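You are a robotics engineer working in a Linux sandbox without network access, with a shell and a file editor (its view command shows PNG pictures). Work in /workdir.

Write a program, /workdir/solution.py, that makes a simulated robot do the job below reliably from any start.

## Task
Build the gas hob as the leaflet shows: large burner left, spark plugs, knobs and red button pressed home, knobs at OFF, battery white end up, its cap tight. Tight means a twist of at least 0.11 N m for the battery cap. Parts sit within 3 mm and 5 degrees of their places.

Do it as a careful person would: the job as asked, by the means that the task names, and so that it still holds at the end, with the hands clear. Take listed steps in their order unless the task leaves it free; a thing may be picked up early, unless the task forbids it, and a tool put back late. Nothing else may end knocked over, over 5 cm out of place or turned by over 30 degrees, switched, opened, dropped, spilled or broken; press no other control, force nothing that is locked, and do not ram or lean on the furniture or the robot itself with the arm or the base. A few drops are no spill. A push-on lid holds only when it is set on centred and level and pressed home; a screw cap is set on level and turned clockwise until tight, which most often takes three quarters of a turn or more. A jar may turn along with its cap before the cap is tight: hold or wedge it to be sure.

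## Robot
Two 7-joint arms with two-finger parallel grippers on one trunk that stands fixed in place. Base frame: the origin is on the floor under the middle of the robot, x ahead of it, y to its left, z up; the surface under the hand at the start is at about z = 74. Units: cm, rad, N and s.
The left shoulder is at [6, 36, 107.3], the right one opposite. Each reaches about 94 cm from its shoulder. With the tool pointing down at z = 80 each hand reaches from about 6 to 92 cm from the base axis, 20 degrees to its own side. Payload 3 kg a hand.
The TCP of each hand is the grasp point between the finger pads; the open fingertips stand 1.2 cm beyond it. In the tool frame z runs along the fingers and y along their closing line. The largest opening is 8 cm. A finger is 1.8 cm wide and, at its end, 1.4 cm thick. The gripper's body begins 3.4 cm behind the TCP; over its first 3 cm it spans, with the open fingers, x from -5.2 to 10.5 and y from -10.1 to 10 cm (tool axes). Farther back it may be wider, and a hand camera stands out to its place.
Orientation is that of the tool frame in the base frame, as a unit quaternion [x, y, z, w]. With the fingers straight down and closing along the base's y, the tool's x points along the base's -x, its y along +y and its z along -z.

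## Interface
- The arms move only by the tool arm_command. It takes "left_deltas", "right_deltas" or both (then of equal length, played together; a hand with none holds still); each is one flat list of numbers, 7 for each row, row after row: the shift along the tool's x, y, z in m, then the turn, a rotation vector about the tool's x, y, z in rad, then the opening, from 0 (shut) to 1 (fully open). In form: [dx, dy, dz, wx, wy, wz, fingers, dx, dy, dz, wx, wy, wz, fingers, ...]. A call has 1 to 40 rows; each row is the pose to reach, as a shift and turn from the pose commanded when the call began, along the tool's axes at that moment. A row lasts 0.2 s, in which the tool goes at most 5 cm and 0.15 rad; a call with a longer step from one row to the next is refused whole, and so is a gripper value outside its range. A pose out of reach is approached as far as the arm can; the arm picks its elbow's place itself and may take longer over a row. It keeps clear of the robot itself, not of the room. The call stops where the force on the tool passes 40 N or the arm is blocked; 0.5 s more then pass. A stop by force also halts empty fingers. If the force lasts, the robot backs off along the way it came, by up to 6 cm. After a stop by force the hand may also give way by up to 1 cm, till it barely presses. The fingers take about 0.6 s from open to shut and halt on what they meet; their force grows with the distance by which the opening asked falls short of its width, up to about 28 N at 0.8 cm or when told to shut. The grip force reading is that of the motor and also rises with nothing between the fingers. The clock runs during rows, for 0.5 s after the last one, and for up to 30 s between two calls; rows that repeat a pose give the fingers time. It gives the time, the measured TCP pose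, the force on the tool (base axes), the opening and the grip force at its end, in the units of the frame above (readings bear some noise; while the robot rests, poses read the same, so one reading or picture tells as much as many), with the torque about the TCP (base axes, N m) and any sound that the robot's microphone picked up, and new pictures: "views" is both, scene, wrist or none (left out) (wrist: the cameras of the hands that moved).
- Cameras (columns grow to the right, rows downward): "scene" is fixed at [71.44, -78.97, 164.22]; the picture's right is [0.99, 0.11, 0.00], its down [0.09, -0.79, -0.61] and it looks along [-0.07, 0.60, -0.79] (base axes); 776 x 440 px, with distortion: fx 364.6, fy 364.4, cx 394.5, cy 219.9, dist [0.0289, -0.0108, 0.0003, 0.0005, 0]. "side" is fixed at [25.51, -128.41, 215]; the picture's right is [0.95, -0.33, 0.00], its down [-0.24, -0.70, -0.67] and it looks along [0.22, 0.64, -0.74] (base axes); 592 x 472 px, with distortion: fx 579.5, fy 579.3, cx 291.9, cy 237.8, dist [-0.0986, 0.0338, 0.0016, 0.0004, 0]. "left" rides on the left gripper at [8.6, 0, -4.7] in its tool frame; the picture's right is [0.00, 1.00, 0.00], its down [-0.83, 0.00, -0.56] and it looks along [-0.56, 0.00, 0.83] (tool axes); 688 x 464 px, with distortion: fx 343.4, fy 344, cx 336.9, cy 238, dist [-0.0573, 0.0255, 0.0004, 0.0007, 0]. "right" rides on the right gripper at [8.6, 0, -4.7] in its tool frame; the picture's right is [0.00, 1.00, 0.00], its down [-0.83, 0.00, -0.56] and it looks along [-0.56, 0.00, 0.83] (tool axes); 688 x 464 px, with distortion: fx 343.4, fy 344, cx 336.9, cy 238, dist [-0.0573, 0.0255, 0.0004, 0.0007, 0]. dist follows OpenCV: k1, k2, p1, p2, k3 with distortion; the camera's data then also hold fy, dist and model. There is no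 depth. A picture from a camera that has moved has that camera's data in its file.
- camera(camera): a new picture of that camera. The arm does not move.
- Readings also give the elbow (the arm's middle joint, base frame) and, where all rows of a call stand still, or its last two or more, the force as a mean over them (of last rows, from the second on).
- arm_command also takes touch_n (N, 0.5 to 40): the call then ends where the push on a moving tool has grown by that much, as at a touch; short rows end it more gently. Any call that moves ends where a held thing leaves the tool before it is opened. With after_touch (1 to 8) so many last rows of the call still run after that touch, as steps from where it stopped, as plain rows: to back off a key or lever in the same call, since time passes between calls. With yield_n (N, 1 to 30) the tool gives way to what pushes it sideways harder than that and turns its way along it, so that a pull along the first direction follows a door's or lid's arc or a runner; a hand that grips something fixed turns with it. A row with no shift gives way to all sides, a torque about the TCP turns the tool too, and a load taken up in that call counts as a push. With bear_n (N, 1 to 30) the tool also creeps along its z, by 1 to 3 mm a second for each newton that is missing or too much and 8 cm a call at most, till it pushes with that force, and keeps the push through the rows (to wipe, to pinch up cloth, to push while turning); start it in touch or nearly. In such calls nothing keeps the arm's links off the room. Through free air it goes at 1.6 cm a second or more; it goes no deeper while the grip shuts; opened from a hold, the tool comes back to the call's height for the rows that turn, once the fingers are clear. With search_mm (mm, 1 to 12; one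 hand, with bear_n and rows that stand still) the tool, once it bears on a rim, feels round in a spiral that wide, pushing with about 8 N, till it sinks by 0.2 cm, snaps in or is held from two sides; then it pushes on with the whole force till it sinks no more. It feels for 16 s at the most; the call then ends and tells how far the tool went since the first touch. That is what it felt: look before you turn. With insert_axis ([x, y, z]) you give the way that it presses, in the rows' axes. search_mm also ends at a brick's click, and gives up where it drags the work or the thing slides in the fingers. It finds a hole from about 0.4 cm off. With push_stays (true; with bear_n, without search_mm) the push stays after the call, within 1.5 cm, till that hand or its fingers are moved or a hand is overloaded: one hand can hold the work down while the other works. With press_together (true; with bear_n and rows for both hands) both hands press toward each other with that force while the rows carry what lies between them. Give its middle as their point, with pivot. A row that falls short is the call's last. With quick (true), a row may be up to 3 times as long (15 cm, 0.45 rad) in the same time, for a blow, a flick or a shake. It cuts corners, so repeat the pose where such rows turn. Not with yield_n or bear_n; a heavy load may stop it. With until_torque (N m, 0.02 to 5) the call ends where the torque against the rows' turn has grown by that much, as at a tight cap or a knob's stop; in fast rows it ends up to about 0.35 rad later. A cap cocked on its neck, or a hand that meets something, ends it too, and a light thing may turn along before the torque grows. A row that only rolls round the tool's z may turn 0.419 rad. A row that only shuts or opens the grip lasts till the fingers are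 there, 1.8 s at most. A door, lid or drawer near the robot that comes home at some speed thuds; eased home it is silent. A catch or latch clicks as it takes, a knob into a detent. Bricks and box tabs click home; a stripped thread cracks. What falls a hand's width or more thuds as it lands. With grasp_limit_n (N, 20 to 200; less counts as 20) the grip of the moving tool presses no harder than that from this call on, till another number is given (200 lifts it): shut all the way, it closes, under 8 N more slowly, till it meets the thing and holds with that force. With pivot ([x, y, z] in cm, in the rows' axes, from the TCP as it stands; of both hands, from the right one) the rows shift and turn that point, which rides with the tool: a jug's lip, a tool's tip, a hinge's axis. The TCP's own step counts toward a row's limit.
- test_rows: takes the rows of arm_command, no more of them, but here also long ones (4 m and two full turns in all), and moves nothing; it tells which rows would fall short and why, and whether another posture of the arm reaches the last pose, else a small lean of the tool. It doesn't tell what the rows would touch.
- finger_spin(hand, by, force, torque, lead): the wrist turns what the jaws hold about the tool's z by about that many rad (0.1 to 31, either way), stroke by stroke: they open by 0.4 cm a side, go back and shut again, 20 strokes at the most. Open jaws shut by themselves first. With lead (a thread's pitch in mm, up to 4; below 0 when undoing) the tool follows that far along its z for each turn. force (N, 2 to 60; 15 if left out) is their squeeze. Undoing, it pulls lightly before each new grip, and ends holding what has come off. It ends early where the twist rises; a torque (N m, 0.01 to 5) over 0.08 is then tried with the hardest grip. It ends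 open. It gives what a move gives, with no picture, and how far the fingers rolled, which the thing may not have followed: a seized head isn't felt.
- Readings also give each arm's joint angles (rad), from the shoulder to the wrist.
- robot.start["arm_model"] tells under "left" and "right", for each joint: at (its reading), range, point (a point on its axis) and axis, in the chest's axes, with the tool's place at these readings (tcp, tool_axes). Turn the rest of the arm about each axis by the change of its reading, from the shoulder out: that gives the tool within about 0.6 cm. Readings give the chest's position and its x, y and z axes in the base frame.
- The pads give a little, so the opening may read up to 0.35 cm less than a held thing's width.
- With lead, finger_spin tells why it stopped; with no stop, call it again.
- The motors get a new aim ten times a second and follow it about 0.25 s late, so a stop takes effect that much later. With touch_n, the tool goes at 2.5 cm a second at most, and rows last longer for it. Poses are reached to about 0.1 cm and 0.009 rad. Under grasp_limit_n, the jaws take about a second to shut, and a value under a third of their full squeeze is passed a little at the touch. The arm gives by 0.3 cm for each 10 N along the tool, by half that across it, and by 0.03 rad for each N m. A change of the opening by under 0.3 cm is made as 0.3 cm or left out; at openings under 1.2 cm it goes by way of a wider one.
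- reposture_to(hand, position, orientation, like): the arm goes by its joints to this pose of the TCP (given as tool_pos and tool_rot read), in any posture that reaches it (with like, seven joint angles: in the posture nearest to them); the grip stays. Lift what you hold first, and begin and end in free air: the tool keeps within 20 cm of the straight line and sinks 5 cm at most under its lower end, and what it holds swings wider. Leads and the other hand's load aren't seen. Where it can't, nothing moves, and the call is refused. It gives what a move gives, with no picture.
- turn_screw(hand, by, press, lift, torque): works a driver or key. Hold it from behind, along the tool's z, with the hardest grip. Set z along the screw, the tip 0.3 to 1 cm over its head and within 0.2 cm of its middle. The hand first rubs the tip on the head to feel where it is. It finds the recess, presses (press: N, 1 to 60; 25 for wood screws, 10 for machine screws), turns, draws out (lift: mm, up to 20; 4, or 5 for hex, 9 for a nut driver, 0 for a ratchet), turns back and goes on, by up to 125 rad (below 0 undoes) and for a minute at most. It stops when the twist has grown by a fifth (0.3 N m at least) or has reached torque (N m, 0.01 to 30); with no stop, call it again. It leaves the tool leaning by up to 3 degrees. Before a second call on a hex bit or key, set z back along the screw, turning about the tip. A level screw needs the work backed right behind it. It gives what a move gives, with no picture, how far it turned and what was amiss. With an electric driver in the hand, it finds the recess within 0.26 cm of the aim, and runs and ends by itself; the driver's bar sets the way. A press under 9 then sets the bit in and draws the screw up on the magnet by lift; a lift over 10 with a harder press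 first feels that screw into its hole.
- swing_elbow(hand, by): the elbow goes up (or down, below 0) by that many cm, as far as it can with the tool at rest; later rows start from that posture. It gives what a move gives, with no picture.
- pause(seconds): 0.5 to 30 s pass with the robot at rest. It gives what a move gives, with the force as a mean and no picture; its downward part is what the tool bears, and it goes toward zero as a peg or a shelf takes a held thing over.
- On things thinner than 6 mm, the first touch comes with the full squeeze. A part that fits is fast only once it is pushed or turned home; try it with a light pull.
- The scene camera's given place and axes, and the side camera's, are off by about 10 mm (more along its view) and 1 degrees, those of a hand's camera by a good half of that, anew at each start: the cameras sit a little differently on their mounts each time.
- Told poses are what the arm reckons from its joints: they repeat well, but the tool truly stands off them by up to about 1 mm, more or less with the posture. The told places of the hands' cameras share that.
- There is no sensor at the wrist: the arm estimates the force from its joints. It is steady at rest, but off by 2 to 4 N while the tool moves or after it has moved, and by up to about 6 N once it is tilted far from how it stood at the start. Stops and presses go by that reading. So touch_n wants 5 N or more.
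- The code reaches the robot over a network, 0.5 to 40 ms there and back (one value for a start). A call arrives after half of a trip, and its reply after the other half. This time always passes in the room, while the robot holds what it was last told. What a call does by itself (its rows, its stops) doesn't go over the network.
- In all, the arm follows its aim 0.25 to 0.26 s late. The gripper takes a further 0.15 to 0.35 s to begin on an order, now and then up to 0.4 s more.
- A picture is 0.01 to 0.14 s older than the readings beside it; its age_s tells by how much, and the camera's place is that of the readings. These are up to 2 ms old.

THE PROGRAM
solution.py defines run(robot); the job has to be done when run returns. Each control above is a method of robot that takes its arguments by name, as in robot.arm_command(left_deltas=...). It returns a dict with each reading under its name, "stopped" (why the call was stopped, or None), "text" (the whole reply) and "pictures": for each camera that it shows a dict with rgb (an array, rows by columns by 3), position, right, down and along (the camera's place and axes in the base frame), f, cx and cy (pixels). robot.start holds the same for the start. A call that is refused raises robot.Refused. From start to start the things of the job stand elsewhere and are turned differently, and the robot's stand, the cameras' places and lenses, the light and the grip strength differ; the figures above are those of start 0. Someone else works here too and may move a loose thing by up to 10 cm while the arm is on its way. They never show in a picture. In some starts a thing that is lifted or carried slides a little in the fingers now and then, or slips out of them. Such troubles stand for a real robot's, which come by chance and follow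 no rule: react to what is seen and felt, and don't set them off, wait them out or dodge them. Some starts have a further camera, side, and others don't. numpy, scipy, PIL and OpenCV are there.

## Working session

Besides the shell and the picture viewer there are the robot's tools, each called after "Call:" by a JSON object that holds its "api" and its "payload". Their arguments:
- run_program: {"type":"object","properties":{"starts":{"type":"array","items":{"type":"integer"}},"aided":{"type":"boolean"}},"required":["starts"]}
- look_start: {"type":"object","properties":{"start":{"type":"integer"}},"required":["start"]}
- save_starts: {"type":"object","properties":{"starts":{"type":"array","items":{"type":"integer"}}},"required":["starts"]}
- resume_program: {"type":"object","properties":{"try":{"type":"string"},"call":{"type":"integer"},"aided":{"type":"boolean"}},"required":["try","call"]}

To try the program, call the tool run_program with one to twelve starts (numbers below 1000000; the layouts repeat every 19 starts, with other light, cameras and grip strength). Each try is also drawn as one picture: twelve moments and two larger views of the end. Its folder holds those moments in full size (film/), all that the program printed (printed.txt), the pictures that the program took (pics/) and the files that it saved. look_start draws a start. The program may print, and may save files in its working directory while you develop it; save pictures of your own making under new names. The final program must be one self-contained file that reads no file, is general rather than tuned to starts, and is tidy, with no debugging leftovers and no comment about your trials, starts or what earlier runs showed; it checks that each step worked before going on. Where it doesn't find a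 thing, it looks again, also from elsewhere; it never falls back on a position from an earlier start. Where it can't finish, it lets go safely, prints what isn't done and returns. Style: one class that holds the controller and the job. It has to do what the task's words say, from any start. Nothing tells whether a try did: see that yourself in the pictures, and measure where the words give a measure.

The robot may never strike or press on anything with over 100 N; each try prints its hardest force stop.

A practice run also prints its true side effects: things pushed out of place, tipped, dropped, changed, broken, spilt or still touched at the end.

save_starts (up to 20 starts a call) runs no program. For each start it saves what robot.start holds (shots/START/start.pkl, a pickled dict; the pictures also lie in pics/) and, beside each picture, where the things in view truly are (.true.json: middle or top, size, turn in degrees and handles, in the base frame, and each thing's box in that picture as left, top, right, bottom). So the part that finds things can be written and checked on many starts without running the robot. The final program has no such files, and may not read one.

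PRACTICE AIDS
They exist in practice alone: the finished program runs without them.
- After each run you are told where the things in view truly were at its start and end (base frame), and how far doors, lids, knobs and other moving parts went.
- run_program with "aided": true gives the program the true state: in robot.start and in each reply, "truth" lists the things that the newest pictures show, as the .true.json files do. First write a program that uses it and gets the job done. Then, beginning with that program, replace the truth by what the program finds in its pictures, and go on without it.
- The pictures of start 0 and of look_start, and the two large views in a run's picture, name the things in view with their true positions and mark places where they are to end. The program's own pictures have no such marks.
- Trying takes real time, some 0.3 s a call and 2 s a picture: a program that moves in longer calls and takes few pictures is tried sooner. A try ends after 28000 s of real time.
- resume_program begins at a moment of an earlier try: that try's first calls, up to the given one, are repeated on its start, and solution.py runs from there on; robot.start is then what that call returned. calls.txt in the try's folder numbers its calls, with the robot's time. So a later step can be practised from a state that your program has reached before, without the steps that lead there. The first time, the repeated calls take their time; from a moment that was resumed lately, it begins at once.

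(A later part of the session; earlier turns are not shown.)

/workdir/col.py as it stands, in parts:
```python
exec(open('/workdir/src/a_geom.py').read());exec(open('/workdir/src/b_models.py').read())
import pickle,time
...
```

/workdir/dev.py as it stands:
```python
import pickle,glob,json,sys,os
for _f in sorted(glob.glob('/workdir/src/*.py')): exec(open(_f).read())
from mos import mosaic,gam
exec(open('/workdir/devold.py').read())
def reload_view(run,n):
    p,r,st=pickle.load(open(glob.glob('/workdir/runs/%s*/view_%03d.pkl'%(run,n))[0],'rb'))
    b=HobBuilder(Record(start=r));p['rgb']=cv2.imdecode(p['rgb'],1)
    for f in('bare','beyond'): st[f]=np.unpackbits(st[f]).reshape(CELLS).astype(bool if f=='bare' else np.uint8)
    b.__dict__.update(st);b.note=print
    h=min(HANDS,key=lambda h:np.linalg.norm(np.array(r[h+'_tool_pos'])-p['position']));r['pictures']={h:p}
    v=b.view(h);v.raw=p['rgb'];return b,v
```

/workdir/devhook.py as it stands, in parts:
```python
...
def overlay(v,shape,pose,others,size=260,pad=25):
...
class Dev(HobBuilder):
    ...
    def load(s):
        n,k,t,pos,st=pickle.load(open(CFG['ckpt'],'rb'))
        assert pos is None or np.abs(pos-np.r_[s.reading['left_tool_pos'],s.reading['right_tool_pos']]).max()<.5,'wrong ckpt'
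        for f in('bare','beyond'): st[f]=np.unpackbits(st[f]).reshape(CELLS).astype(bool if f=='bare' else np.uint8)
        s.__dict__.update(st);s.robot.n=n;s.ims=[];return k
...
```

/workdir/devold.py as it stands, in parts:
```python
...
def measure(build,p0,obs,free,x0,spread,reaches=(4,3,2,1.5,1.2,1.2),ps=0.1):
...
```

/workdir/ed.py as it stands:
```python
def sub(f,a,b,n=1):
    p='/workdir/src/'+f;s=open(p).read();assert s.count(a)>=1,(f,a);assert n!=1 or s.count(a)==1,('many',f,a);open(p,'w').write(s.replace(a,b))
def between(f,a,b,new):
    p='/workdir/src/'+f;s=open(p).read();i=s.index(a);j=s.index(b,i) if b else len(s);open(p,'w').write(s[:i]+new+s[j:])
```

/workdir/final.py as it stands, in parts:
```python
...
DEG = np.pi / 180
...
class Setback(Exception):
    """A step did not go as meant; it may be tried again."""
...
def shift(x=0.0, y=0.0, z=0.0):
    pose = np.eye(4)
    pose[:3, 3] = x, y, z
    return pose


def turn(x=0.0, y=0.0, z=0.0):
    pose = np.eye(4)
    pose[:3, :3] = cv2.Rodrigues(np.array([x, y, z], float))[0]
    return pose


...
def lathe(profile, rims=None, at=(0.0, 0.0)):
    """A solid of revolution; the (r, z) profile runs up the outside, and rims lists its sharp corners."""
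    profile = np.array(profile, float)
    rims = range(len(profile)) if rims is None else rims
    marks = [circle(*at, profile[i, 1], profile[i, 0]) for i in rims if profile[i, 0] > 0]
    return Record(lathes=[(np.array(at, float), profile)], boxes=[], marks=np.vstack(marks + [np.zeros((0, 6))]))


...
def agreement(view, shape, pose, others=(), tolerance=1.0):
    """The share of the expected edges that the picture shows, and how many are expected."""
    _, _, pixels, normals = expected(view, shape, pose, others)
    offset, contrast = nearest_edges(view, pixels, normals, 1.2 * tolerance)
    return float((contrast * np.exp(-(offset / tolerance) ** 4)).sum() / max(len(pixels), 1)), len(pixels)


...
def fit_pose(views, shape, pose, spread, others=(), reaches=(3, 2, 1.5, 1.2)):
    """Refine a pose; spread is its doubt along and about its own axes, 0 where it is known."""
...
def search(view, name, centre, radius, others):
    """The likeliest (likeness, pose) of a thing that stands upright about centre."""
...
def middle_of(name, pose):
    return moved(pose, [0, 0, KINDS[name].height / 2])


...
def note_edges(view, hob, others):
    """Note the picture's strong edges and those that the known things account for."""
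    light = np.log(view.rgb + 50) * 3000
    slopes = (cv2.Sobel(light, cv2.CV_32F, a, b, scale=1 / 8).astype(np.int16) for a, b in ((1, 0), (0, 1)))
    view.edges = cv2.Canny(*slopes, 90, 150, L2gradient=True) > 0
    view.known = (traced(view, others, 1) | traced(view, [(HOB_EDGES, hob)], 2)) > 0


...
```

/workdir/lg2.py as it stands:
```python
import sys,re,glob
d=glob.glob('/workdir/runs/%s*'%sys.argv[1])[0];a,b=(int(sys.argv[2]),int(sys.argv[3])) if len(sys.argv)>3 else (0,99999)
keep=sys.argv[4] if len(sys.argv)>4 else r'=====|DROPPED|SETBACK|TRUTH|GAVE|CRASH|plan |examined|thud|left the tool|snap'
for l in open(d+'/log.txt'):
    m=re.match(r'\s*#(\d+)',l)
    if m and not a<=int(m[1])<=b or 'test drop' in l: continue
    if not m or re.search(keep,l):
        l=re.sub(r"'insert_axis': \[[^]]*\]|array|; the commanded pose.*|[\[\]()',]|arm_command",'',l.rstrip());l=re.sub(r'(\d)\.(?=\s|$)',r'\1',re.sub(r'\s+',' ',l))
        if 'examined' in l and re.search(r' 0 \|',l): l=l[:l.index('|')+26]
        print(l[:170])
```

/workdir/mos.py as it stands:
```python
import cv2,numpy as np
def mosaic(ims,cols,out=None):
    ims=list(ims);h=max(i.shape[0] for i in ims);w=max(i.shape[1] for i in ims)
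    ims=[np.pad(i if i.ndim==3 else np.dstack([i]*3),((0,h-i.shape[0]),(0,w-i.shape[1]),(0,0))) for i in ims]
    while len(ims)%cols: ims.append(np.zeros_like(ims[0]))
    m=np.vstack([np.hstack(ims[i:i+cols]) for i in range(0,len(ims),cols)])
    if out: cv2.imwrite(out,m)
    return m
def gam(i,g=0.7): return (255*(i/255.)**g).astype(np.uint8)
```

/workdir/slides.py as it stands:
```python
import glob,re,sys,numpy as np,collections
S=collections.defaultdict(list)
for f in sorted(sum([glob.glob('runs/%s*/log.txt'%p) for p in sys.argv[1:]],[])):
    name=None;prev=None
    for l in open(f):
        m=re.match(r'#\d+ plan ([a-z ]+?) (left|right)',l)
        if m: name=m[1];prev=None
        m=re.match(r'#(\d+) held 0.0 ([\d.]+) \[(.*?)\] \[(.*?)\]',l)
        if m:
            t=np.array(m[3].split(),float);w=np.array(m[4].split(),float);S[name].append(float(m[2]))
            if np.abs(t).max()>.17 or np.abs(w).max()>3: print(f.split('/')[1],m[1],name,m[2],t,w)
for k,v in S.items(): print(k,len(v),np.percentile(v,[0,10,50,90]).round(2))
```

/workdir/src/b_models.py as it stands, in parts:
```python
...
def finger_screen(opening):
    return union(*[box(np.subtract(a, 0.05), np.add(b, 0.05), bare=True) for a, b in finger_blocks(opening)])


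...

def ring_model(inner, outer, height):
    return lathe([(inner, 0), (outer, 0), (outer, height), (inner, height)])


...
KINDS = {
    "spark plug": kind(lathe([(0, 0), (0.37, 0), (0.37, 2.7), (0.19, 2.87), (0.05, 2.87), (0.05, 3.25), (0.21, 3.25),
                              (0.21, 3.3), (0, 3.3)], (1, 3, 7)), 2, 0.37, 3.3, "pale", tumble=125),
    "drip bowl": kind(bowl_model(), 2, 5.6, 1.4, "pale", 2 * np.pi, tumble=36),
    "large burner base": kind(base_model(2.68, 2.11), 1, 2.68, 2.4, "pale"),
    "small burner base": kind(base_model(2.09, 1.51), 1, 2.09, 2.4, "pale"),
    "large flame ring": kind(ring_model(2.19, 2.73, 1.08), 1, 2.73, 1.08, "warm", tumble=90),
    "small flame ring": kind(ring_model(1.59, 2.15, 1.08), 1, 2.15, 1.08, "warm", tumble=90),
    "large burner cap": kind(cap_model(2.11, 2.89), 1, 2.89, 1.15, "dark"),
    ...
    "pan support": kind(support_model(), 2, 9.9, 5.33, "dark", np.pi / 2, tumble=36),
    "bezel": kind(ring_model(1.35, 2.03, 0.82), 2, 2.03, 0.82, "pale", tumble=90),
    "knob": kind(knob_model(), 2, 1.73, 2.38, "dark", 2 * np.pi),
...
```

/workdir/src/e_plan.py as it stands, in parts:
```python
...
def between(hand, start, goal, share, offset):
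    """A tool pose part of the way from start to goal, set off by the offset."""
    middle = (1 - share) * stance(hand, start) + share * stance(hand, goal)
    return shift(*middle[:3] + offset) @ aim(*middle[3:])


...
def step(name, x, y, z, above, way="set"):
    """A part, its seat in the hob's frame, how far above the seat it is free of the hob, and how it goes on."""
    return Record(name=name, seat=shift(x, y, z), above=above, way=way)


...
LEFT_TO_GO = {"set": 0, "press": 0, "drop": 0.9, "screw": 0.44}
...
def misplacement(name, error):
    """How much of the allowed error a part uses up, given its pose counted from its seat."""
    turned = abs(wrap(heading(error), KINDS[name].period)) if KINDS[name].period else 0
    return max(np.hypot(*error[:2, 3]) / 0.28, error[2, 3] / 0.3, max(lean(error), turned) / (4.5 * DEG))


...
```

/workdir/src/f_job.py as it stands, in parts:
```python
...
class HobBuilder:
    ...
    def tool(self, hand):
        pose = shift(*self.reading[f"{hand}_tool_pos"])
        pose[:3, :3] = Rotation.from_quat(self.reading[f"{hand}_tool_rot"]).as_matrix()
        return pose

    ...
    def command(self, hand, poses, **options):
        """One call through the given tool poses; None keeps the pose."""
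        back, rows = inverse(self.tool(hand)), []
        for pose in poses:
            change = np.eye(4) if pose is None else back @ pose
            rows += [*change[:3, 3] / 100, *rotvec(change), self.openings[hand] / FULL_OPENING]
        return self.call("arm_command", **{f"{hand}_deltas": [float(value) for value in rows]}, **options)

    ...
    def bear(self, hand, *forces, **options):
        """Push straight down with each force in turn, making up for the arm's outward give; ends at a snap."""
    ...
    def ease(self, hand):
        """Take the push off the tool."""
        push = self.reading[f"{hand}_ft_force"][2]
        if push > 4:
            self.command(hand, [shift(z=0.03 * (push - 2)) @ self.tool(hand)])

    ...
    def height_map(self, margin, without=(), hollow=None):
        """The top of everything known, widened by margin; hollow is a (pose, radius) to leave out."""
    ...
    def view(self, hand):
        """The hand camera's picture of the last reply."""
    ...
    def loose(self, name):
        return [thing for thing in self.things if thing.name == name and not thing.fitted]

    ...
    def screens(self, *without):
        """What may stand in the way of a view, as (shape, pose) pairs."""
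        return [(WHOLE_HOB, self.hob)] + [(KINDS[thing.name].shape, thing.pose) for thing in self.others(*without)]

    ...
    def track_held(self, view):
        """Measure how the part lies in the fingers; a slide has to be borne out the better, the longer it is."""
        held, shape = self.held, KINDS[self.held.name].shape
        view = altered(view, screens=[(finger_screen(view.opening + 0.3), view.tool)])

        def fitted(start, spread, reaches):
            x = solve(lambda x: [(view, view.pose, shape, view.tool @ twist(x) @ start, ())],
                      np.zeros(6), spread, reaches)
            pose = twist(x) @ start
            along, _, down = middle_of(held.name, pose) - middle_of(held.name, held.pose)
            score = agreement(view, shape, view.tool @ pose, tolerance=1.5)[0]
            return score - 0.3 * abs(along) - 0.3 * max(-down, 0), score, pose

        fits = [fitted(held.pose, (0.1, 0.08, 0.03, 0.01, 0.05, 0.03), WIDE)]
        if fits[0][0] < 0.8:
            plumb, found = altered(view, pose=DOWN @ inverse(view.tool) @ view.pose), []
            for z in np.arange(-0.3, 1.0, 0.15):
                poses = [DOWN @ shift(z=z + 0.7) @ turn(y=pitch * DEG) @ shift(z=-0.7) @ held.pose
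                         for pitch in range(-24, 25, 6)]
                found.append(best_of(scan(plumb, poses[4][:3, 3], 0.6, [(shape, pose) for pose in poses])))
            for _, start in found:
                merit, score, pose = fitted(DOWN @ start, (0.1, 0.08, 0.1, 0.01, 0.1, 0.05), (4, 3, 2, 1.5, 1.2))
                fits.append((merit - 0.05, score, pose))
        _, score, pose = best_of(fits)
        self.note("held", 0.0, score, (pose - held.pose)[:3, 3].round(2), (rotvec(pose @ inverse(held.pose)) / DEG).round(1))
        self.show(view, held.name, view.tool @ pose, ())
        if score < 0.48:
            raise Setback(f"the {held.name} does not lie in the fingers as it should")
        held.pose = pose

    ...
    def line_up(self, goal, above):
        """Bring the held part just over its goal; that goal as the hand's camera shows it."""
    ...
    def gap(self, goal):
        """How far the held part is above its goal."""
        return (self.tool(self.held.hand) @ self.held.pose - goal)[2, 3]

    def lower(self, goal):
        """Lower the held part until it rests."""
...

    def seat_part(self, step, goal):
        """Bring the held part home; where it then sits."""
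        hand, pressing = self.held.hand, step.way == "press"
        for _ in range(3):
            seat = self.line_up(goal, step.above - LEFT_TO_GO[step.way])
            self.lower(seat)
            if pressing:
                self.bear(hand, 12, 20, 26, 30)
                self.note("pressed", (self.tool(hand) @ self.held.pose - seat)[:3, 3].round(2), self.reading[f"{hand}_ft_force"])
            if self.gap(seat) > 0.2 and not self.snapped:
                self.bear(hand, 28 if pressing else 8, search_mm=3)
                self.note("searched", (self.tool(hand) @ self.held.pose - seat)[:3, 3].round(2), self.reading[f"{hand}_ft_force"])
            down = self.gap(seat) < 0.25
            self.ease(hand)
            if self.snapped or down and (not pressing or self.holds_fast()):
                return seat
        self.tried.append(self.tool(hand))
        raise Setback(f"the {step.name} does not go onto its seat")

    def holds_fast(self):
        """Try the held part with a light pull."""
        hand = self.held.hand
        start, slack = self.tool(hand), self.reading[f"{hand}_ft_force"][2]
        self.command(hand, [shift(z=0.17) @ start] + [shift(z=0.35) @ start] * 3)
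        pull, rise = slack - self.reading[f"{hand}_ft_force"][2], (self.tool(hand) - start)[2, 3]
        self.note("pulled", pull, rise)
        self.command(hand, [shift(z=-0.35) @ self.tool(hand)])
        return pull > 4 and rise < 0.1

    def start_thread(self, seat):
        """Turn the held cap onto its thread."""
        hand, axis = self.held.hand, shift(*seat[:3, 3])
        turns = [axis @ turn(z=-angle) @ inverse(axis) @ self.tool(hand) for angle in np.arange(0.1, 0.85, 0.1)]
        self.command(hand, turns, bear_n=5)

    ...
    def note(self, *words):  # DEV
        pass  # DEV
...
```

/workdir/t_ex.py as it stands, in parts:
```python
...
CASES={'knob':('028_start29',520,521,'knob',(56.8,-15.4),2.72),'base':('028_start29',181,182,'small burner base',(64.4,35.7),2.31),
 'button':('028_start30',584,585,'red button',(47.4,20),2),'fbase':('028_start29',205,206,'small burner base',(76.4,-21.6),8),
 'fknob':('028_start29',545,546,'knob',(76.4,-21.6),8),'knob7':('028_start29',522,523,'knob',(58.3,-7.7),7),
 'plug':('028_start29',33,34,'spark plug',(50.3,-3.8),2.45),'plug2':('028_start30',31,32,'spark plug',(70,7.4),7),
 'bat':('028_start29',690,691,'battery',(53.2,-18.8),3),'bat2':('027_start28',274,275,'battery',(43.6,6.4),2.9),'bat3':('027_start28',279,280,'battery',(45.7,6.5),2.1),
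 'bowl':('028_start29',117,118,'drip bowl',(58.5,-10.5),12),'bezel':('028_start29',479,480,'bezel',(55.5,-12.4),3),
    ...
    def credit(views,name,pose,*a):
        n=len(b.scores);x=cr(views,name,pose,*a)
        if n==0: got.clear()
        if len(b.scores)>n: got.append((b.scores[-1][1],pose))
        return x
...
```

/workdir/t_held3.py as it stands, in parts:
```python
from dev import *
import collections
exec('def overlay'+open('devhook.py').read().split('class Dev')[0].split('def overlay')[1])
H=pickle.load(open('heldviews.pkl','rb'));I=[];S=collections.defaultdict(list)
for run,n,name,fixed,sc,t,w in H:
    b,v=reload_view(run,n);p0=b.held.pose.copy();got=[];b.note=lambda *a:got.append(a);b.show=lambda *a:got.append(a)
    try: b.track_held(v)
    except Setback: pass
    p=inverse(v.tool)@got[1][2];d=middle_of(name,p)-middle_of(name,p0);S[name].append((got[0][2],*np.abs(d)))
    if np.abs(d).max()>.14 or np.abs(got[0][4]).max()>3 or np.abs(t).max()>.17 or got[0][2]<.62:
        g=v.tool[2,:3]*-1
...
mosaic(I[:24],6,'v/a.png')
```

```bash
cd /workdir && cat > m_ring.py <<'E'
from dev import *
H=pickle.load(open('heldviews.pkl','rb'))
def ring(p):
    g=Record(**p);return lathe([(g.i0,g.z0),(g.o0,g.z0),(g.o1,g.h),(g.i1,g.h)])
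for name,(i,o,h) in {'bezel':(1.35,2.03,.82),'large flame ring':(2.19,2.73,1.08),'small flame ring':(1.59,2.15,1.08)}.items():
    O=[]
    for run,n,nm,fixed,sc,t,w in H:
        if nm==name and not fixed and (run,n) not in(('028_start29',387),):
            b,v=reload_view(run,n);v.screens=[(finger_screen(v.opening+.3),v.tool)];O.append((v,v.tool,b.held.pose))
    O=O[-14:];n=len(O)
    obs=lambda x:[(v,v.pose,T@shift(*x[3*k:3*k+3])@P,()) for k,(v,T,P) in enumerate(O)]
    p=dict(i0=i,i1=i,o0=o,o1=o,h=h,z0=0);sp=[.04,.06,.02]*n
    x,p=measure(ring,p,obs,list(p),np.zeros(3*n),sp,(6,4,3,2,1.5),.1)
    x,p=measure(ring,p,obs,list(p),x,sp,(2,1.5,1.2,1.2),.1);print(name,x.reshape(-1,3).mean(0).round(3))
E
python3 m_ring.py; python3 lg2.py 036_start56 258 285 "." | cut -c1-150 | head -24
```

```text
   i0=1.461(0.01) i1=1.356(0.00) o0=2.048(0.00) o1=2.045(0.00) h=0.853(0.01) z0=-0.003(0.01) | w 0.68
   i0=1.459(0.01) i1=1.356(0.00) o0=2.047(0.00) o1=2.045(0.00) h=0.854(0.01) z0=-0.003(0.01) | w 0.64
bezel [ 0.004  0.016 -0.   ]
   i0=2.259(0.01) i1=2.194(0.00) o0=2.790(0.01) o1=2.745(0.01) h=1.106(0.01) z0=0.036(0.01) | w 0.46
   i0=2.254(0.01) i1=2.194(0.00) o0=2.794(0.01) o1=2.752(0.01) h=1.106(0.01) z0=0.038(0.01) | w 0.42
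large flame ring [-0.006  0.023 -0.002]
   i0=1.656(0.01) i1=1.592(0.00) o0=2.198(0.01) o1=2.155(0.00) h=1.082(0.01) z0=0.021(0.01) | w 0.43
   i0=1.657(0.01) i1=1.593(0.00) o0=2.199(0.01) o1=2.164(0.00) h=1.082(0.01) z0=0.021(0.01) | w 0.4
small flame ring [ 0.004  0.007 -0.   ]
#259 opened -0.29 -0.1 -0.11 1.1 -0.8 1.8
#260 hob 0.77 -0.13 0.02 -0 -0.04
#260 check 0.93 -0.02 -0.02 -0 -0.1 -0.3 0.4
#260 ===== 15 knob wall 694
#260 plan knob left 2.06 34 -27 76 -174 -10 0 52 -19 83 -4 -10 0
#262 close look 0.91 0.13 -0 0 0.02
#267 gripped 1.24 0.02 0.04 -0.01 2.5 -1.8 3.6
#269 held 0.0 0.9 -0.3 0.06 -0.03 0.2 -0.3 -1.1
#269 hob 0.67 -0.03 0.05 0 0.1
#271 lowered 0.03 -0.05 0.05 0.3 1.4 6.1
#272 bear 12 0.01 0.02 -0.01 0.2 0.6 11.8
 #273 {bear_n: 20 } heard: snap
#273 bear 20 -0.03 0.04 -0.1 -2.5 3.9 19.2
#273 pressed 0.01 -0.01 -0.05 -2.5 3.9 19.2
#276 opened 0 0.02 -0.04 1.4 0.8 1.9
#277 hob 0.83 0.05 0.05 0 0.07
#277 check 0.94 -0.08 -0.02 0.03 0.6 -0.5 0.6
#277 ===== 16 battery wall 731
#277 plan battery right 0.81 41 -16 80 35 0 0 53 -10 82 -4 0 0
#279 elbow left 19.13 -12.9 35.91 134.01
#280 close look 0.95 -0.01 -0.03 0 0.02
#280 close look 0.85 0.02 0.02 0 0.0
#285 gripped 1.26 -0.01 0.02 0.03 1.3 -0.3 1.0
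```

```bash
cd /workdir && grep -h -c "heard: snap" runs/0[23]*/log.txt | paste -sd+ | bc; for f in runs/0[23]*/log.txt; do grep -q " pulled " $f && awk -v f=$f '/ plan /{p=$3" "$4} / held /{h=$0} / pressed /{q=$0} / pulled /{print f, p, $0, "|", q}' $f; done | cut -c1-170; grep -h -o "heard: [a-z ,]*" runs/0[23]*/log.txt | sort | uniq -c
```

```text
runs/026_start25/log.txt knob right #232 pulled 4.1 0.23 | 
runs/026_start25/log.txt knob right #239 pulled 6.1 0.0 | 
runs/026_start25/log.txt knob right #241 pulled 6.1 0.0 | 
runs/028_start30/log.txt red button #616 pulled 7.1 0.0 | #614 pressed [ 0.   -0.03  0.11] [-1.3, 5.3, 31.0]
runs/028_start30/log.txt red button #650 pulled 0.5 0.35 | #649 pressed [ 0.06 -0.04  0.03] [3.0, 3.1, 0.2]
runs/028_start30/log.txt red button #662 pulled 3.3 0.27 | #661 pressed [-0.13 -0.06 -1.92] [2.1, 4.0, 1.7]
runs/036_start56/log.txt red button #369 pulled 5.7 0.0 | #367 pressed [-0.01 -0.06 -0.51] [-5.0, 2.2, 29.8]
runs/036_start56/log.txt red button #415 pulled 5.4 0.0 | #413 pressed [-0.07 -0.05 -0.21] [-5.5, 1.5, 31.2]
      1 heard: pop
     81 heard: snap
      1 heard: snap 
      9 heard: thud
      2 heard: thud bash: bc: command not found
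```

```bash
cd /workdir && cat > gaps.py <<'E'
import glob,re,sys,numpy as np,collections
S=collections.defaultdict(list);C=collections.defaultdict(list)
for f in sorted(sum([glob.glob('runs/%s*/log.txt'%p) for p in sys.argv[1:]],[])):
    name=None;held=False
    for l in open(f):
        m=re.match(r'#\d+ plan ([a-z ]+?) (left|right)',l)
        if m: name=m[1];held=False
        if ' held ' in l: held=True
        m=re.match(r'#(\d+) lowered \[(.*?)\]',l)
        if m and held: S[name].append(float(m[2].split()[2]))
        m=re.match(r'#(\d+) check ([\d.]+) \[(.*?)\]',l)
        if m and float(m[2])>.6: C[name].append(np.hypot(*np.array(m[3].split()[:2],float)))
for k,v in S.items(): print('%18s'%k,len(v),'med %.2f'%np.median(v),'stuck',[x for x in v if x>.15],'| off',np.percentile(C[k] or [0],[50,90,100]).round(2))
E
python3 gaps.py 024 027 028 033 034_start36 036
```

```text
        spark plug 22 med 0.06 stuck [0.17] | off [0.01 0.02 0.03]
         drip bowl 25 med 0.02 stuck [1.48, 1.55, 1.61] | off [0.07 0.09 0.1 ]
 large burner base 12 med 0.04 stuck [] | off [0.04 0.05 0.06]
 small burner base 11 med 0.01 stuck [] | off [0.04 0.08 0.09]
  large flame ring 13 med 0.02 stuck [] | off [0.07 0.11 0.14]
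  small flame ring 14 med 0.06 stuck [] | off [0.04 0.06 0.09]
  large burner cap 14 med 0.05 stuck [0.39, 0.42, 0.44, 0.31] | off [0.05 0.21 0.29]
  small burner cap 14 med 0.03 stuck [0.45] | off [0.05 0.15 0.22]
       pan support 27 med 0.01 stuck [] | off [0.06 0.11 0.14]
             bezel 36 med 0.07 stuck [0.39, 0.46, 0.56, 0.41, 0.46, 0.84, 0.71, 0.5, 0.53, 0.32, 1.46, 0.83, 0.83, 0.55, 0.32] | off [0.06 0.09 0.1 ]
              knob 24 med 0.11 stuck [1.06, 0.98, 1.0, 1.01, 1.09, 1.08] | off [0.03 0.07 0.1 ]
           battery 10 med -0.14 stuck [] | off [0.02 0.03 0.04]
       battery cap 13 med 0.02 stuck [] | off [0.05 0.06 0.06]
        red button 19 med 0.10 stuck [0.44, 0.81, 0.52, 0.27] | off [0.06 0.08 0.19]
```

```bash
cd /workdir && cat > gaps2.py <<'E'
import glob,re,sys,numpy as np
for f in sorted(sum([glob.glob('runs/%s*/log.txt'%p) for p in sys.argv[1:]],[])):
    L=[re.sub(r'\s+',' ',l.strip()).replace('[ ','[') for l in open(f)];held=False
    for i,l in enumerate(L):
        m=re.match(r'#\d+ plan ([a-z ]+?) (left|right) \S+ \[(.*?)\] \[(.*?)\]',l)
        if m: name=m[1];held=False;pl=m[2][0]+' yaw %s tilt %s'%tuple(m[4].split()[3:5])
        if ' held ' in l: held=l
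        m=re.match(r'#(\d+) lowered \[(.*?)\]',l)
        if m and held and float(m[2].split()[2])>.2:
            nxt=[x for x in L[i+1:i+9]];w=[re.search(r'touch: \[(.*?)\]',x)[1] for x in nxt if 'first touch' in x][:1]
            print(f.split('/')[1],m[1],name,pl,'gap',m[2].split()[2],'held',re.findall(r'\[(.*?)\]',held)[0],'| went',w,[x.split(' ',1)[1][:32] for x in nxt if 'searched' in x or 'borne' in x][:2])
E
python3 gaps2.py 024 027 028 033 034_start36 036
```

```text
024_start24 141 large burner cap r yaw 29. tilt -0. gap 0.39 held 0.04 0.01 0.01 | went [] ['borne [-0.02 -0.05 0.05] [-0.5, ']
024_start24 190 bezel l yaw -16. tilt 10. gap 0.39 held 0.09 0.01 -0.01 | went [] ['borne [0.02 0.05 -0.05] [-3.0, 1']
024_start24 202 bezel l yaw -16. tilt 10. gap 0.46 held 0.04 0.02 -0.01 | went [] ['borne [-0.07 0.07 -0.04] [-1.2, ']
024_start24 236 knob r yaw -31. tilt -0. gap 1.06 held 0.06 0.01 0.  | went [] ['borne [-0.05 -0.02 0.07] [-0.4, ']
024_start25 213 knob l yaw 2. tilt -0. gap 0.98 held -0.02 0. -0.  | went [] ['borne [-0.04 -0.05 0.08] [3.3, -']
024_start26 240 knob r yaw -5. tilt -10. gap 1. held 0.06 0.02 -0.  | went [] ['borne [0.01 -0.04 0.16] [3.6, -1']
024_start26 346 red button l yaw -35. tilt -0. gap 0.44 held 0.13 -0.02 0.02 | went [] ['borne [-0.1 0.01 0.37] [-2.4, 1.']
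027_start27 63 drip bowl l yaw -17. tilt -0. gap 1.48 held 0.07 0.02 0.07 | went [] ['borne [0.01 -0.01 -0.01] [-3.6, ']
027_start27 142 large burner cap r yaw 28. tilt -0. gap 0.42 held -0.02 0.01 -0.01 | went [] ['borne [0.01 0.03 0.07] [0.9, 1.4']
027_start27 206 bezel r yaw 13. tilt 10. gap 0.56 held 0.19 0.02 -0.16 | went [] ['borne [-0.09 -0.05 0.07] [-4.9, ']
027_start28 164 small burner cap l yaw -31. tilt -0. gap 0.45 held 0.02 0.02 -0.  | went ['-0.26, 0.09, -0.53'] ['borne [-0.02 0.03 0.45] [1.0, -2', 'searched [-0.27 0.12 -0.08] [2.1']
027_start28 244 knob r yaw -1. tilt -0. gap 1.01 held 0.06 0.04 -0.01 | went [] ['borne [-0.01 -0.05 0.21] [-2.1, ']
028_start29 131 drip bowl l yaw 33. tilt -0. gap 1.55 held 0.01 -0.01 0.07 | went [] ['borne [0.02 0.04 -0.02] [-4.4, 0']
028_start29 144 drip bowl r yaw 33. tilt -0. gap 1.61 held 0.03 -0. -0.06 | went [] ['borne [-0.04 0.01 0.09] [0.4, 0.']
028_start29 490 bezel l yaw -12. tilt 20. gap 0.41 held 0.07 0.01 0.  | went [] ['borne [-0.06 0.06 -0.04] [-4.6, ']
028_start29 507 bezel r yaw 18. tilt 30. gap 0.46 held 0.34 0.03 -0.3  | went ['-0.32, -0.1, -0.42'] ['borne [-0.04 -0.01 0.45] [-1.0, ', 'searched [-0.34 -0.1 0.04] [0.3,']
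028_start30 324 bezel l yaw -14. tilt 10. gap 0.84 held 0.01 -0. -0.01 | went ['-0.36, 0.07, -0.06'] ['borne [-0.15 0.05 0.45] [-0.6, 2', 'searched [-0.5 0.14 0.38] [2.3, ']
028_start30 343 bezel r yaw 16. tilt 10. gap 0.71 held -0.01 -0.01 -0.03 | went ['-0.21, -0.16, -0.35'] ['borne [0.05 0.04 0.72] [1.0, 3.6', 'searched [-0.17 -0.1 0.4 ] [-0.7']
028_start30 351 bezel r yaw 16. tilt 10. gap 0.5 held -0.01 -0. 0.  | went ['-0.04, -0.13, 0.01'] ['borne [0. 0.01 0.48] [0.4, -0.2,', 'searched [-0.02 -0.1 0.49] [2.1,']
028_start30 356 bezel r yaw 16. tilt 10. gap 0.53 held 0.04 -0. -0.01 | went ['-0.14, -0.13, 0.0'] ['borne [0.01 -0.01 0.51] [-1.2, 0', 'searched [-0.16 -0.11 0.5 ] [0.0']
028_start30 375 bezel l yaw -29. tilt -0. gap 0.32 held 0.1 -0.01 0.01 | went [] ['borne [-0.07 0.01 0.02] [-0.8, 0']
028_start30 393 bezel l yaw -29. tilt 10. gap 1.46 held 0.15 -0. 0.01 | went ['-0.26, -0.05, -0.01'] ['borne [-0.03 -0.02 0.84] [1.0, 2', 'searched [-0.28 -0.05 0.81] [2.7']
028_start30 399 bezel l yaw -29. tilt 10. gap 0.83 held -0.01 -0. -0.01 | went ['0.01, 0.34, -0.01'] ['borne [0.04 -0.07 0.82] [2.2, -0', 'searched [0.05 0.27 0.81] [2.6, ']
028_start30 405 bezel l yaw -29. tilt 10. gap 0.83 held -0. 0. -0.01 | went ['-0.29, 0.0, -0.01'] ['borne [0.03 -0. 0.83] [2.0, 2.4,', 'searched [-0.26 -0.01 0.81] [2.5']
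028_start30 446 knob r yaw 1. tilt -0. gap 1.09 held 0.05 -0. -0.01 | went [] ['borne [0.01 -0. 0.11] [0.1, 1.0,']
028_start30 595 red button l yaw -29. tilt -0. gap 0.81 held 0.11 -0.01 0.01 | went ['-0.25, 0.11, 0.01'] ['borne [0.04 0.03 0.81] [1.3, 2.7']
028_start30 644 red button l yaw -29. tilt 20. gap 0.52 held 0.13 0.01 0.15 | went [] ['borne [0.06 -0.05 0.15] [2.8, 3.']
033_start30 441 bezel r yaw 16. tilt 20. gap 0.55 held 0.24 0. -0.15 | went ['-0.12, -0.02, -0.4'] ['borne [-0.08 -0.06 0.44] [-2.5, ', 'searched [-0.14 -0.07 0.03] [-0.']
033_start30 851 red button l yaw -29. tilt 0. gap 0.27 held 0.08 -0.01 0.01 | went [] ['borne [-0.06 0.05 0.01] [-2.1, 2']
034_start36 172 large burner cap r yaw 30. tilt 0. gap 0.44 held 0.04 0. 0.01 | went [] ['borne [0.05 0.03 0.03] [-0.2, -1']
036_start38 285 knob r yaw 3. tilt 0. gap 1.08 held 0.04 0.05 -0.01 | went ['-0.08, 0.02, -1.07'] ['borne [-0.07 0.05 1.08] [-3.9, 0']
036_start56 147 large burner cap r yaw 26. tilt 0. gap 0.31 held 0.02 0.04 0.01 | went ['-0.44, 0.07, -0.28'] ['borne [-0. 0.04 0.32] [-0.7, 2.2', 'searched [-0.41 0.1 0.05] [1.1, ']
036_start56 241 bezel r yaw 11. tilt 10. gap 0.32 held 0.16 0.03 -0.12 | went [] ['borne [-0.02 0.01 0.17] [-0.2, -']
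```

```bash
cd /workdir && python3 - <<'E'
import sys; sys.path.insert(0,'/workdir')
from ed import *
sub('b_models.py','''def ring_model(inner, outer, height):
    return lathe([(inner, 0), (outer, 0),''','''def ring_model(inner, outer, height, flare=0.0):
    return lathe([(inner + flare, 0), (outer, 0),''')
sub('b_models.py','ring_model(2.19, 2.73, 1.08), 1, 2.73, 1.08','ring_model(2.19, 2.76, 1.09, 0.06), 1, 2.76, 1.09')
sub('b_models.py','ring_model(1.59, 2.15, 1.08), 1, 2.15, 1.08','ring_model(1.59, 2.17, 1.08, 0.06), 1, 2.17, 1.08')
sub('b_models.py','ring_model(1.35, 2.03, 0.82), 2, 2.03, 0.82','ring_model(1.355, 2.045, 0.85, 0.1), 2, 2.04, 0.85')
sub('f_job.py','''            along, _, down = middle_of(held.name, pose) - middle_of(held.name, held.pose)
            score = agreement(view, shape, view.tool @ pose, tolerance=1.5)[0]
            return score - 0.3 * abs(along) - 0.3 * max(-down, 0), score, pose
''','''            slide = middle_of(held.name, view.tool @ pose) - middle_of(held.name, view.tool @ held.pose)
            score = agreement(view, shape, view.tool @ pose, tolerance=1.5)[0]
            return score - 0.3 * np.hypot(*slide[:2]), score, pose
''')
sub('f_job.py','a slide has to be borne out the better, the longer it is.','a slide is likelier downward than sideways.')
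sub('f_job.py','np.arange(-0.3, 1.0, 0.15)','np.arange(-0.6, 1.0, 0.15)')
between('f_job.py','''    def seat_part(self, step, goal):''','''    def start_thread(self''','''    def seat_part(self, step, goal):
        """Bring the held part home, a pressed one until it snaps in; where it then sits."""
        hand, pressing = self.held.hand, step.way == "press"
        for _ in range(3):
            seat = self.line_up(goal, step.above - LEFT_TO_GO[step.way])
            self.lower(seat)
            if pressing:
                self.bear(hand, 12, 20, 26, 30)
                self.note("pressed", (self.tool(hand) @ self.held.pose - seat)[:3, 3].round(2), self.reading[f"{hand}_ft_force"])
            if not self.snapped and (pressing or self.gap(seat) > 0.2):
                self.bear(hand, 28 if pressing else 8, search_mm=3)
                self.note("searched", (self.tool(hand) @ self.held.pose - seat)[:3, 3].round(2), self.reading[f"{hand}_ft_force"])
            down = self.gap(seat) < 0.25
            self.ease(hand)
            if self.snapped if pressing else down:
                self.centre(seat)
                return seat
        self.tried.append(self.tool(hand))
        raise Setback(f"the {step.name} does not go onto its seat")

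    def centre(self, seat):
        """Draw the held part back toward the middle of its seat where feeling for it has taken it aside."""
        hand = self.held.hand
        aside = (self.tool(hand) @ self.held.pose - seat)[:2, 3]
        if np.hypot(*aside) > 0.15 and not self.snapped:
            self.command(hand, [shift(*-0.7 * aside) @ self.tool(hand)] * 2)
            self.note("centred", (self.tool(hand) @ self.held.pose - seat)[:3, 3].round(2), self.reading[f"{hand}_ft_force"])

''')
sub('e_plan.py','np.hypot(*error[:2, 3]) / 0.28','np.hypot(*error[:2, 3]) / 0.26')
E
python3 t_held3.py | grep -v "^034_start37" | cut -c1-170; python3 lg2.py 036_start56 147 152 "." | cut -c1-330
```

```text
028_start29 387 small flame ring  old 0.74 [-0.   -0.    0.28] -0.3 | new 0.75 [0.01 0.04 0.31] mid [0.02 0.04 0.31] [ 0.1 -0.5  0.7] g [-0.2 -0.   1. ]
028_start29 463 pan support  old 0.75 [ 0.36 -0.    0.35] 4.6 | new 0.76 [ 0.38 -0.01  0.35] mid [ 0.17 -0.01  0.36] [-0.1  4.7  0.2] g [ 0. -0.  1.]
028_start29 505 bezel  old 0.84 [ 0.34  0.03 -0.3 ] 1.4 | new 0.90 [-0.01  0.07 -0.02] mid [-0.02  0.06 -0.02] [-0.4  1.2  2. ] g [0.5 0.  0.9]
028_start29 1004 red button  old 0.98 [-0.04 -0.    0.44] 1.5 | new 0.95 [-0.07  0.03  0.26] mid [-0.06  0.03  0.26] [ 0.  -0.4 -0.1] g [0. 0. 1.]
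028_start30 319 bezel  old 0.7 [ 0.03 -0.    0.  ] -4.3 | new 0.64 [-0.08  0.03 -0.01] mid [-0.05  0.03 -0.01] [ 0.4 -4.  -0.5] g [0.2 0.  1. ]
028_start30 371 bezel  old 0.68 [ 0.1  -0.01  0.01] -0.1 | new 0.62 [0.   0.01 0.  ] mid [0.01 0.01 0.  ] [-0.5 -0.2  0. ] g [0. 0. 1.]
028_start30 493 battery  old 0.9 [-0.18 -0.02 -0.01] -1.8 | new 0.83 [-0.14 -0.01  0.  ] mid [-0.06 -0.    0.  ] [ 0.3 -1.7  0. ] g [0. 0. 1.]
028_start30 638 red button  old 0.63 [-0.25  0.01  0.74] 22.1 | new 0.60 [-0.19  0.36 -0.74] mid [-0.35  0.35 -0.65] [-0.2 16.6  1. ] g [0.3 0.  0.9]
033_start30 438 bezel  old 0.97 [ 0.24  0.   -0.15] 0.1 | new 0.95 [ 0.01  0.03 -0.02] mid [ 0.01  0.03 -0.02] [-0.  -0.1 -0.1] g [0.3 0.  0.9]
034_start36 344 knob  old 0.9 [-0.06  0.02  0.5 ] -1.3 | new 0.87 [-0.03  0.01  0.44] mid [-0.02  0.    0.44] [-0.1 -0.4  0.1] g [ 0. -0.  1.]
036_start38 123 large flame ring  old 0.88 [ 0.22  0.02 -0.18] 0.3 | new 0.85 [-0.02  0.04 -0.02] mid [-0.02  0.04 -0.02] [-0.  -0.1 -0.1] g [ 0.3 -0.   0.9]
036_start39 87 large burner base  old 0.9 [0.31 0.02 0.54] 4.6 | new 0.90 [0.28 0.02 0.57] mid [0.19 0.02 0.6 ] [-0.   4.5 -0.1] g [ 0.3 -0.   0.9]
036_start56 269 knob  old 0.9 [-0.3   0.06 -0.03] -0.3 | new 0.88 [-0.3   0.06 -0.03] mid [-0.29  0.06 -0.03] [ 0.2 -0.3 -1. ] g [-0.2  0.   1. ]
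036_start56 360 red button  old 0.61 [-0.49  0.03  0.6 ] 11.5 | new 0.94 [ 0.02  0.1  -0.02] mid [ 0.02  0.1  -0.02] [ 0.1 -0.1  0. ] g [-0. -0.  1.]
036_start56 406 red button  old 0.49 [-0.58  0.04  0.31] 5.4 | new 0.89 [-0.08  0.13 -0.15] mid [-0.08  0.14 -0.15] [ 0.3 -0.2  1.1] g [-0.2  0.   1. ]
spark plug 18 [0.77 0.81 0.84] [0.06 0.01 0.01]
drip bowl 24 [0.81 0.83 0.89] [0.03 0.03 0.02]
large burner base 11 [0.83 0.85 0.9 ] [0.05 0.03 0.02]
large flame ring 9 [0.74 0.74 0.8 ] [0.04 0.05 0.01]
small flame ring 10 [0.74 0.75 0.78] [0.02 0.01 0.01]
large burner cap 11 [0.73 0.78 0.83] [0.02 0.03 0.01]
small burner cap 11 [0.78 0.78 0.85] [0.02 0.03 0.01]
pan support 21 [0.7  0.73 0.76] [0.02 0.03 0.02]
bezel 24 [0.62 0.86 0.92] [0.02 0.03 0.02]
knob 15 [0.82 0.83 0.85] [0.03 0.02 0.01]
battery cap 9 [0.71 0.71 0.79] [0.01 0.04 0.01]
red button 12 [0.6  0.69 0.91] [0.03 0.06 0.01]
small burner base 9 [0.82 0.84 0.88] [0.04 0.04 0.02]
battery 5 [0.79 0.8  0.82] [0.04 0.03 0.  ]
#147 lowered 0 0.04 0.31 -2.1 1.7 10.0
#148 bear 7 0 0 0.01 -0.7 2.2 6.6
#148 borne -0 0.04 0.32 -0.7 2.2 6.6
 #149 {bear_n: 8 search_mm: 3} the right tool went since the first touch: -0.44 0.07 -0.28 | stopped in row 5 right hand: it sank and bears again or is held from two side
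#149 bear 8 -0.43 0.09 -0.27 1.1 1.5 -0.7
#149 searched -0.41 0.1 0.05 1.1 1.5 -0.7
#150 opened -0.48 0.08 0.05 -0.3 1.2 -0.7
#151 hob 0.81 -0.13 -0.01 -0 -0.01
#151 check 0.91 -0.2 0.18 -0.03 -0.2 -0.7 0 
#152 hob 0.81 -0.13 -0.01 -0 -0.01
#152 check 0.92 -0.22 0.19 0.01 -0.2 -0.3 -0 
#152 SETBACK the large burner cap does not sit right
```

```bash
cd /workdir; python3 lg2.py 034_start36 385 420 "examined|DROP|SETBACK|sighted" | cut -c1-190 | head -8; python3 lg2.py 034_start37 680 705 "examined|DROP|SETBACK|sighted" | cut -c1-190 | head; ls runs/034_start36/view_{39,40}* runs/034_start37/view_{68,69}* runs/036_start56/view_3{8,9}* | xargs -n1 basename | tr '\n' ' '
```

```text
#391 DROPPED battery 50.1 1.6 79.1
#398 examined battery 50.1 1.6 76.4 7 -84.53 |0.40 -85 48.8 5.2 78.3 179 21 119 125 |0.15 -91 56.8 -5.1 78.9 0 -13 0 65
#408 examined battery 60.2 -17.1 81.8 8 -89.82 |0.20 -90 56.8 -5.1 78.9 0 -10 0 73 |0.02 -169 54.4 -22.9 77.7 126 -26 43 95
#410 examined battery 60.2 -5.1 81 8 -75.81 |0.17 -76 51 6.5 74.6 85 1 53 59 |0.19 -82 56.8 -5.1 78.9 0 -12 0 62
#413 examined battery 60.2 6.9 81.8 8 -88.6 |0.21 -89 56.8 -5.1 78.9 0 -12 0 71 |0.09 -103 52.6 0.2 74.9 94 -14 103 59
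#416 examined battery 71.2 -17.1 82.4 8 -77.23 |0.13 -77 56.8 -5.1 78.9 0 -13 0 50 |0.09 -206 63.9 -23.3 82.2 132 -29 61 133
#418 examined battery 71.2 -5.1 81 8 -80.25 |0.19 -80 56.8 -5.1 78.9 0 -10 0 63 |0.20 -176 62 -12.2 82.9 95 -6 379 140
#685 DROPPED knob 47 -18.8 84.5
#689 sighted knob 0.72 44.5 -15.6 74 
#691 examined knob 44.5 -15.5 74.8 2.37 -84.69 |0.56 -85 44.3 -15.6 75.8 35 37 452 258 |0.45 -103 44.2 -15.6 75.2 150 5 713 151
#693 examined knob 47 -18.8 74.8 7 -184.1 |0.40 -184 42.2 -16.2 77.5 110 -9 447 193 |0.27 -356 51.8 -19 82.3 0 -50 441 294
#694 sighted knob 0.72 44.3 -15.1 74 
#697 sighted knob 0.68 44.8 -15.6 74 
#697 sighted knob 0.61 44.1 -15.5 74 
#699 examined knob 43.9 -14.5 74.8 3.27 -85.56 |0.55 -86 44.2 -15.6 75.8 35 36 383 251 |0.48 -113 43.9 -15.6 75.8 80 8 420 186
view_393.pkl view_396.pkl view_397.pkl view_398.pkl view_399.pkl view_400.pkl view_401.pkl view_402.pkl view_404.pkl view_405.pkl view_406.pkl view_407.pkl view_408.pkl view_409.pkl view_680.pkl view_687.pkl view_689.pkl view_690.pkl view_691.pkl view_692.pkl view_693.pkl view_694.pkl view_695.pkl view_696.pkl view_697.pkl view_698.pkl view_699.pkl view_380.pkl view_381.pkl view_382.pkl view_383.pkl view_384.pkl view_385.pkl view_386.pkl view_387.pkl view_389.pkl view_390.pkl view_391.pkl view_393.pkl view_394.pkl view_395.pkl view_396.pkl view_397.pkl view_398.pkl 
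```

```bash
cd /workdir && python3 - <<'E'
s=open('t_ex.py').read()
s=s.replace(" 'sup':(",""" 'batblk':('034_start36',397,398,'battery',(50.1,1.6),7),'knobblk':('034_start37',690,691,'knob',(44.5,-15.5),2.37),
 'btn1':('036_start56',380,381,'red button',(52.5,-10.3),7),'btn2':('036_start56',382,383,'red button',(52,-9.7),1.5),'batp':('033_start30',542,543,'battery',(48,0),7),
 'sup':(""")
open('t_ex.py','w').write(s)
E
python3 lg2.py 033_start30 535 550 "examined|DROP|SETBACK|sighted" | cut -c1-190 | head -5;  python3 t_ex.py batblk knobblk btn1 btn2
```

```text
#539 SETBACK the battery was missed
#542 sighted block 0.82 50.8 1.6 74 
#544 examined battery 51 1.6 74.8 6.4 -111.78 |0.43 -112 51.9 4.5 75.3 99 17 296 165 |0.38 -154 51.1 5.3 76.9 22 -2 194 164
#546 examined battery 51.4 2.7 74.8 7 -61.64 |0.55 -62 51.2 5 75.6 119 24 280 165 |0.52 -96 51.2 4.9 76.1 65 16 208 170
#547 sighted block 0.69 50.8 1.7 74 
batblk -81.97971299074092 |0.41 -82 48.8  5.2 78.3 179 22 120 125 |0.15 -91 56.8 -5.1 78.9 0 -13 0 65 False 23s
   agree [array([ 0.39, 72.  ]), array([  0.74, 144.  ])] like [np.float64(0.22), np.float64(0.6)] [array([  0, 219, 444,  55,   0,   0]), array([411, 836, 140,  72,   0, 304])]
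knobblk -87.4239644998815 |0.47 -87  44.3 -15.6  75.1 147 9 683 143 |0.41 -120  42.  -15.7  75.6 94 -1 232 152 False 27s
   agree [array([  0.57, 103.  ]), array([ 0.37, 78.  ])] like [np.float64(0.57), np.float64(0.37)] [array([  87,   45, 2858,   73,    0,    0]), array([ 294,  136, 2661,   81,    0,    0])]
btn1 -6.294510165078579 |0.68 -6 52.  -9.8 82.7 155 15 16 138 |0.65 -16 52.  -9.7 81.1 163 -3 0 58 btn1 13.383285274266406 |0.80 13 52.  -9.7 82.9 25 33 0 142 |0.69 -4 52.  -9.8 82.7 155 17 13 138 True 40s
   agree [array([  0.8, 113. ]), array([ 0.79, 98.  ])] like [np.float64(0.8), np.float64(0.79)] [array([  0,   7,   8,   0, 913,   0]), array([  0,   8,   8,   0, 907,   0])]
btn2 -9.11867445755303 |0.68 -9 52.  -9.8 82.7 155 15 26 155 |0.52 -51 52.  -9.8 82.7 89 4 50 117 False 17s
   agree [array([ 0.71, 92.  ]), array([  0.65, 102.  ])] like [np.float64(0.71), np.float64(0.65)] [array([   0,    0,   15,    0, 1368,    0]), array([   0,   13,   23,    0, 1236,    0])]
```

View /workdir/v/a.png

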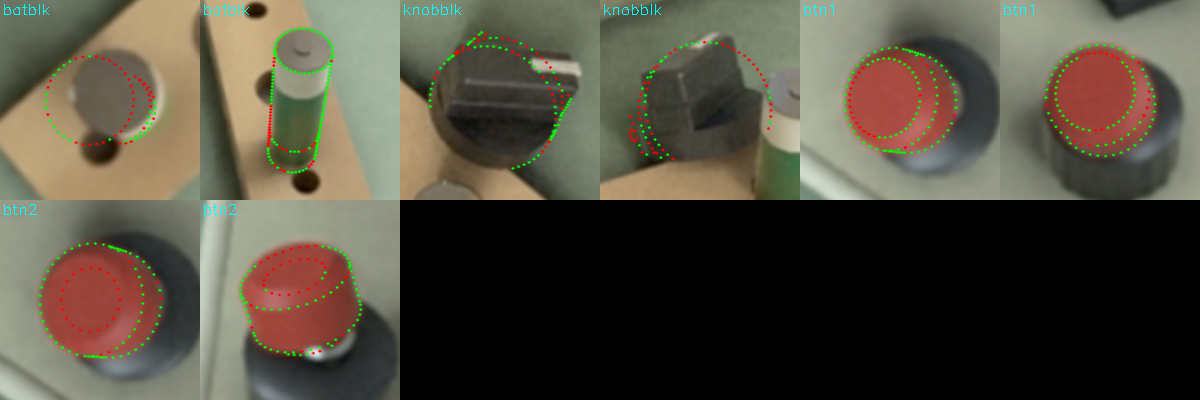

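```bash
cd /workdir && cat > t_ex3.py <<'E'
src=open('t_ex.py').read();exec(src[:src.index('I=[]')])
I=[]
for k,mid,tilts in (('knobblk',(44.3,-15.5,75.8),(25,35,45)),('batblk',(48.8,4.8,78.05),(0,))):
    run,n1,n2,name,c,r=CASES[k];b,v2=reload_view(run,n2);v1=reload_view(run,n1)[1];views=[v1,v2];oth=b.screens();sort=KINDS[name]
    for v in views: note_edges(v,b.hob,oth)
    best=[];b.scores=[];hm=b.height_map(.25)
    for tilt in tilts:
        for way in range(0,360,30) if tilt else [0]:
            for spin in range(0,360,20) if tilt else [0]:
                p=shift(*mid)@turn(z=way*DEG)@turn(y=tilt*DEG)@turn(z=(spin-way)*DEG)@shift(z=-sort.height/2)
                best.append((sum(agreement(v,sort.shape,p,(),4)[0] for v in views),p))
    best.sort(key=lambda e:-e[0]);R=[]
    for _,p in best[:25]:
        p=fit_pose(views,sort.shape,p,(.5,.5,.5,.3,.3,.3*bool(sort.period)),oth,(8,5,3,2,1.2));n=len(b.scores);cr=b.credit(views,name,p,hm+.4);R.append((cr,p,b.scores[-1] if len(b.scores)>n else None))
    R.sort(key=lambda e:-e[0]);print(k,[r[2] for r in R[:4]]);p=R[0][1];print(b.credit(views,name,p,hm),b.loose('block'))
    for v in views: I.append(overlay(v,sort.shape,p,oth,380,14))
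mosaic(I,4,'v/a.png')
E
python3 t_ex3.py
```

```text
knobblk [(np.float64(0.75), 17, array([ 44.3, -15.6,  75.9]), 34, 90, 288, 271), (np.float64(0.75), 17, array([ 44.3, -15.6,  75.9]), 34, 90, 289, 272), (np.float64(0.75), 16, array([ 44.3, -15.6,  75.9]), 34, 88, 282, 273), (np.float64(0.73), 14, array([ 44.3, -15.6,  75.8]), 35, 85, 276, 272)]
17.037411092468638 [namespace(name='block', pose=array([[ -0.98425616,  -0.1767479 ,   0.        ,  40.78252737],
       [  0.1767479 ,  -0.98425616,   0.        , -16.17308294],
       [  0.        ,   0.        ,   1.        ,  74.        ],
       [  0.        ,   0.        ,   0.        ,   1.        ]]), fitted=False)]
batblk [(np.float64(0.48), -29, array([48.7,  4.9, 78. ]), 2, 41, 26, 140)]
-29.322909357016123 [namespace(name='block', pose=array([[ 0.98017683, -0.19812466,  0.        , 49.12430258],
       [ 0.19812466,  0.98017683,  0.        ,  2.40598612],
       [ 0.        ,  0.        ,  1.        , 74.        ],
       [ 0.        ,  0.        ,  0.        ,  1.        ]]), fitted=False)]
```

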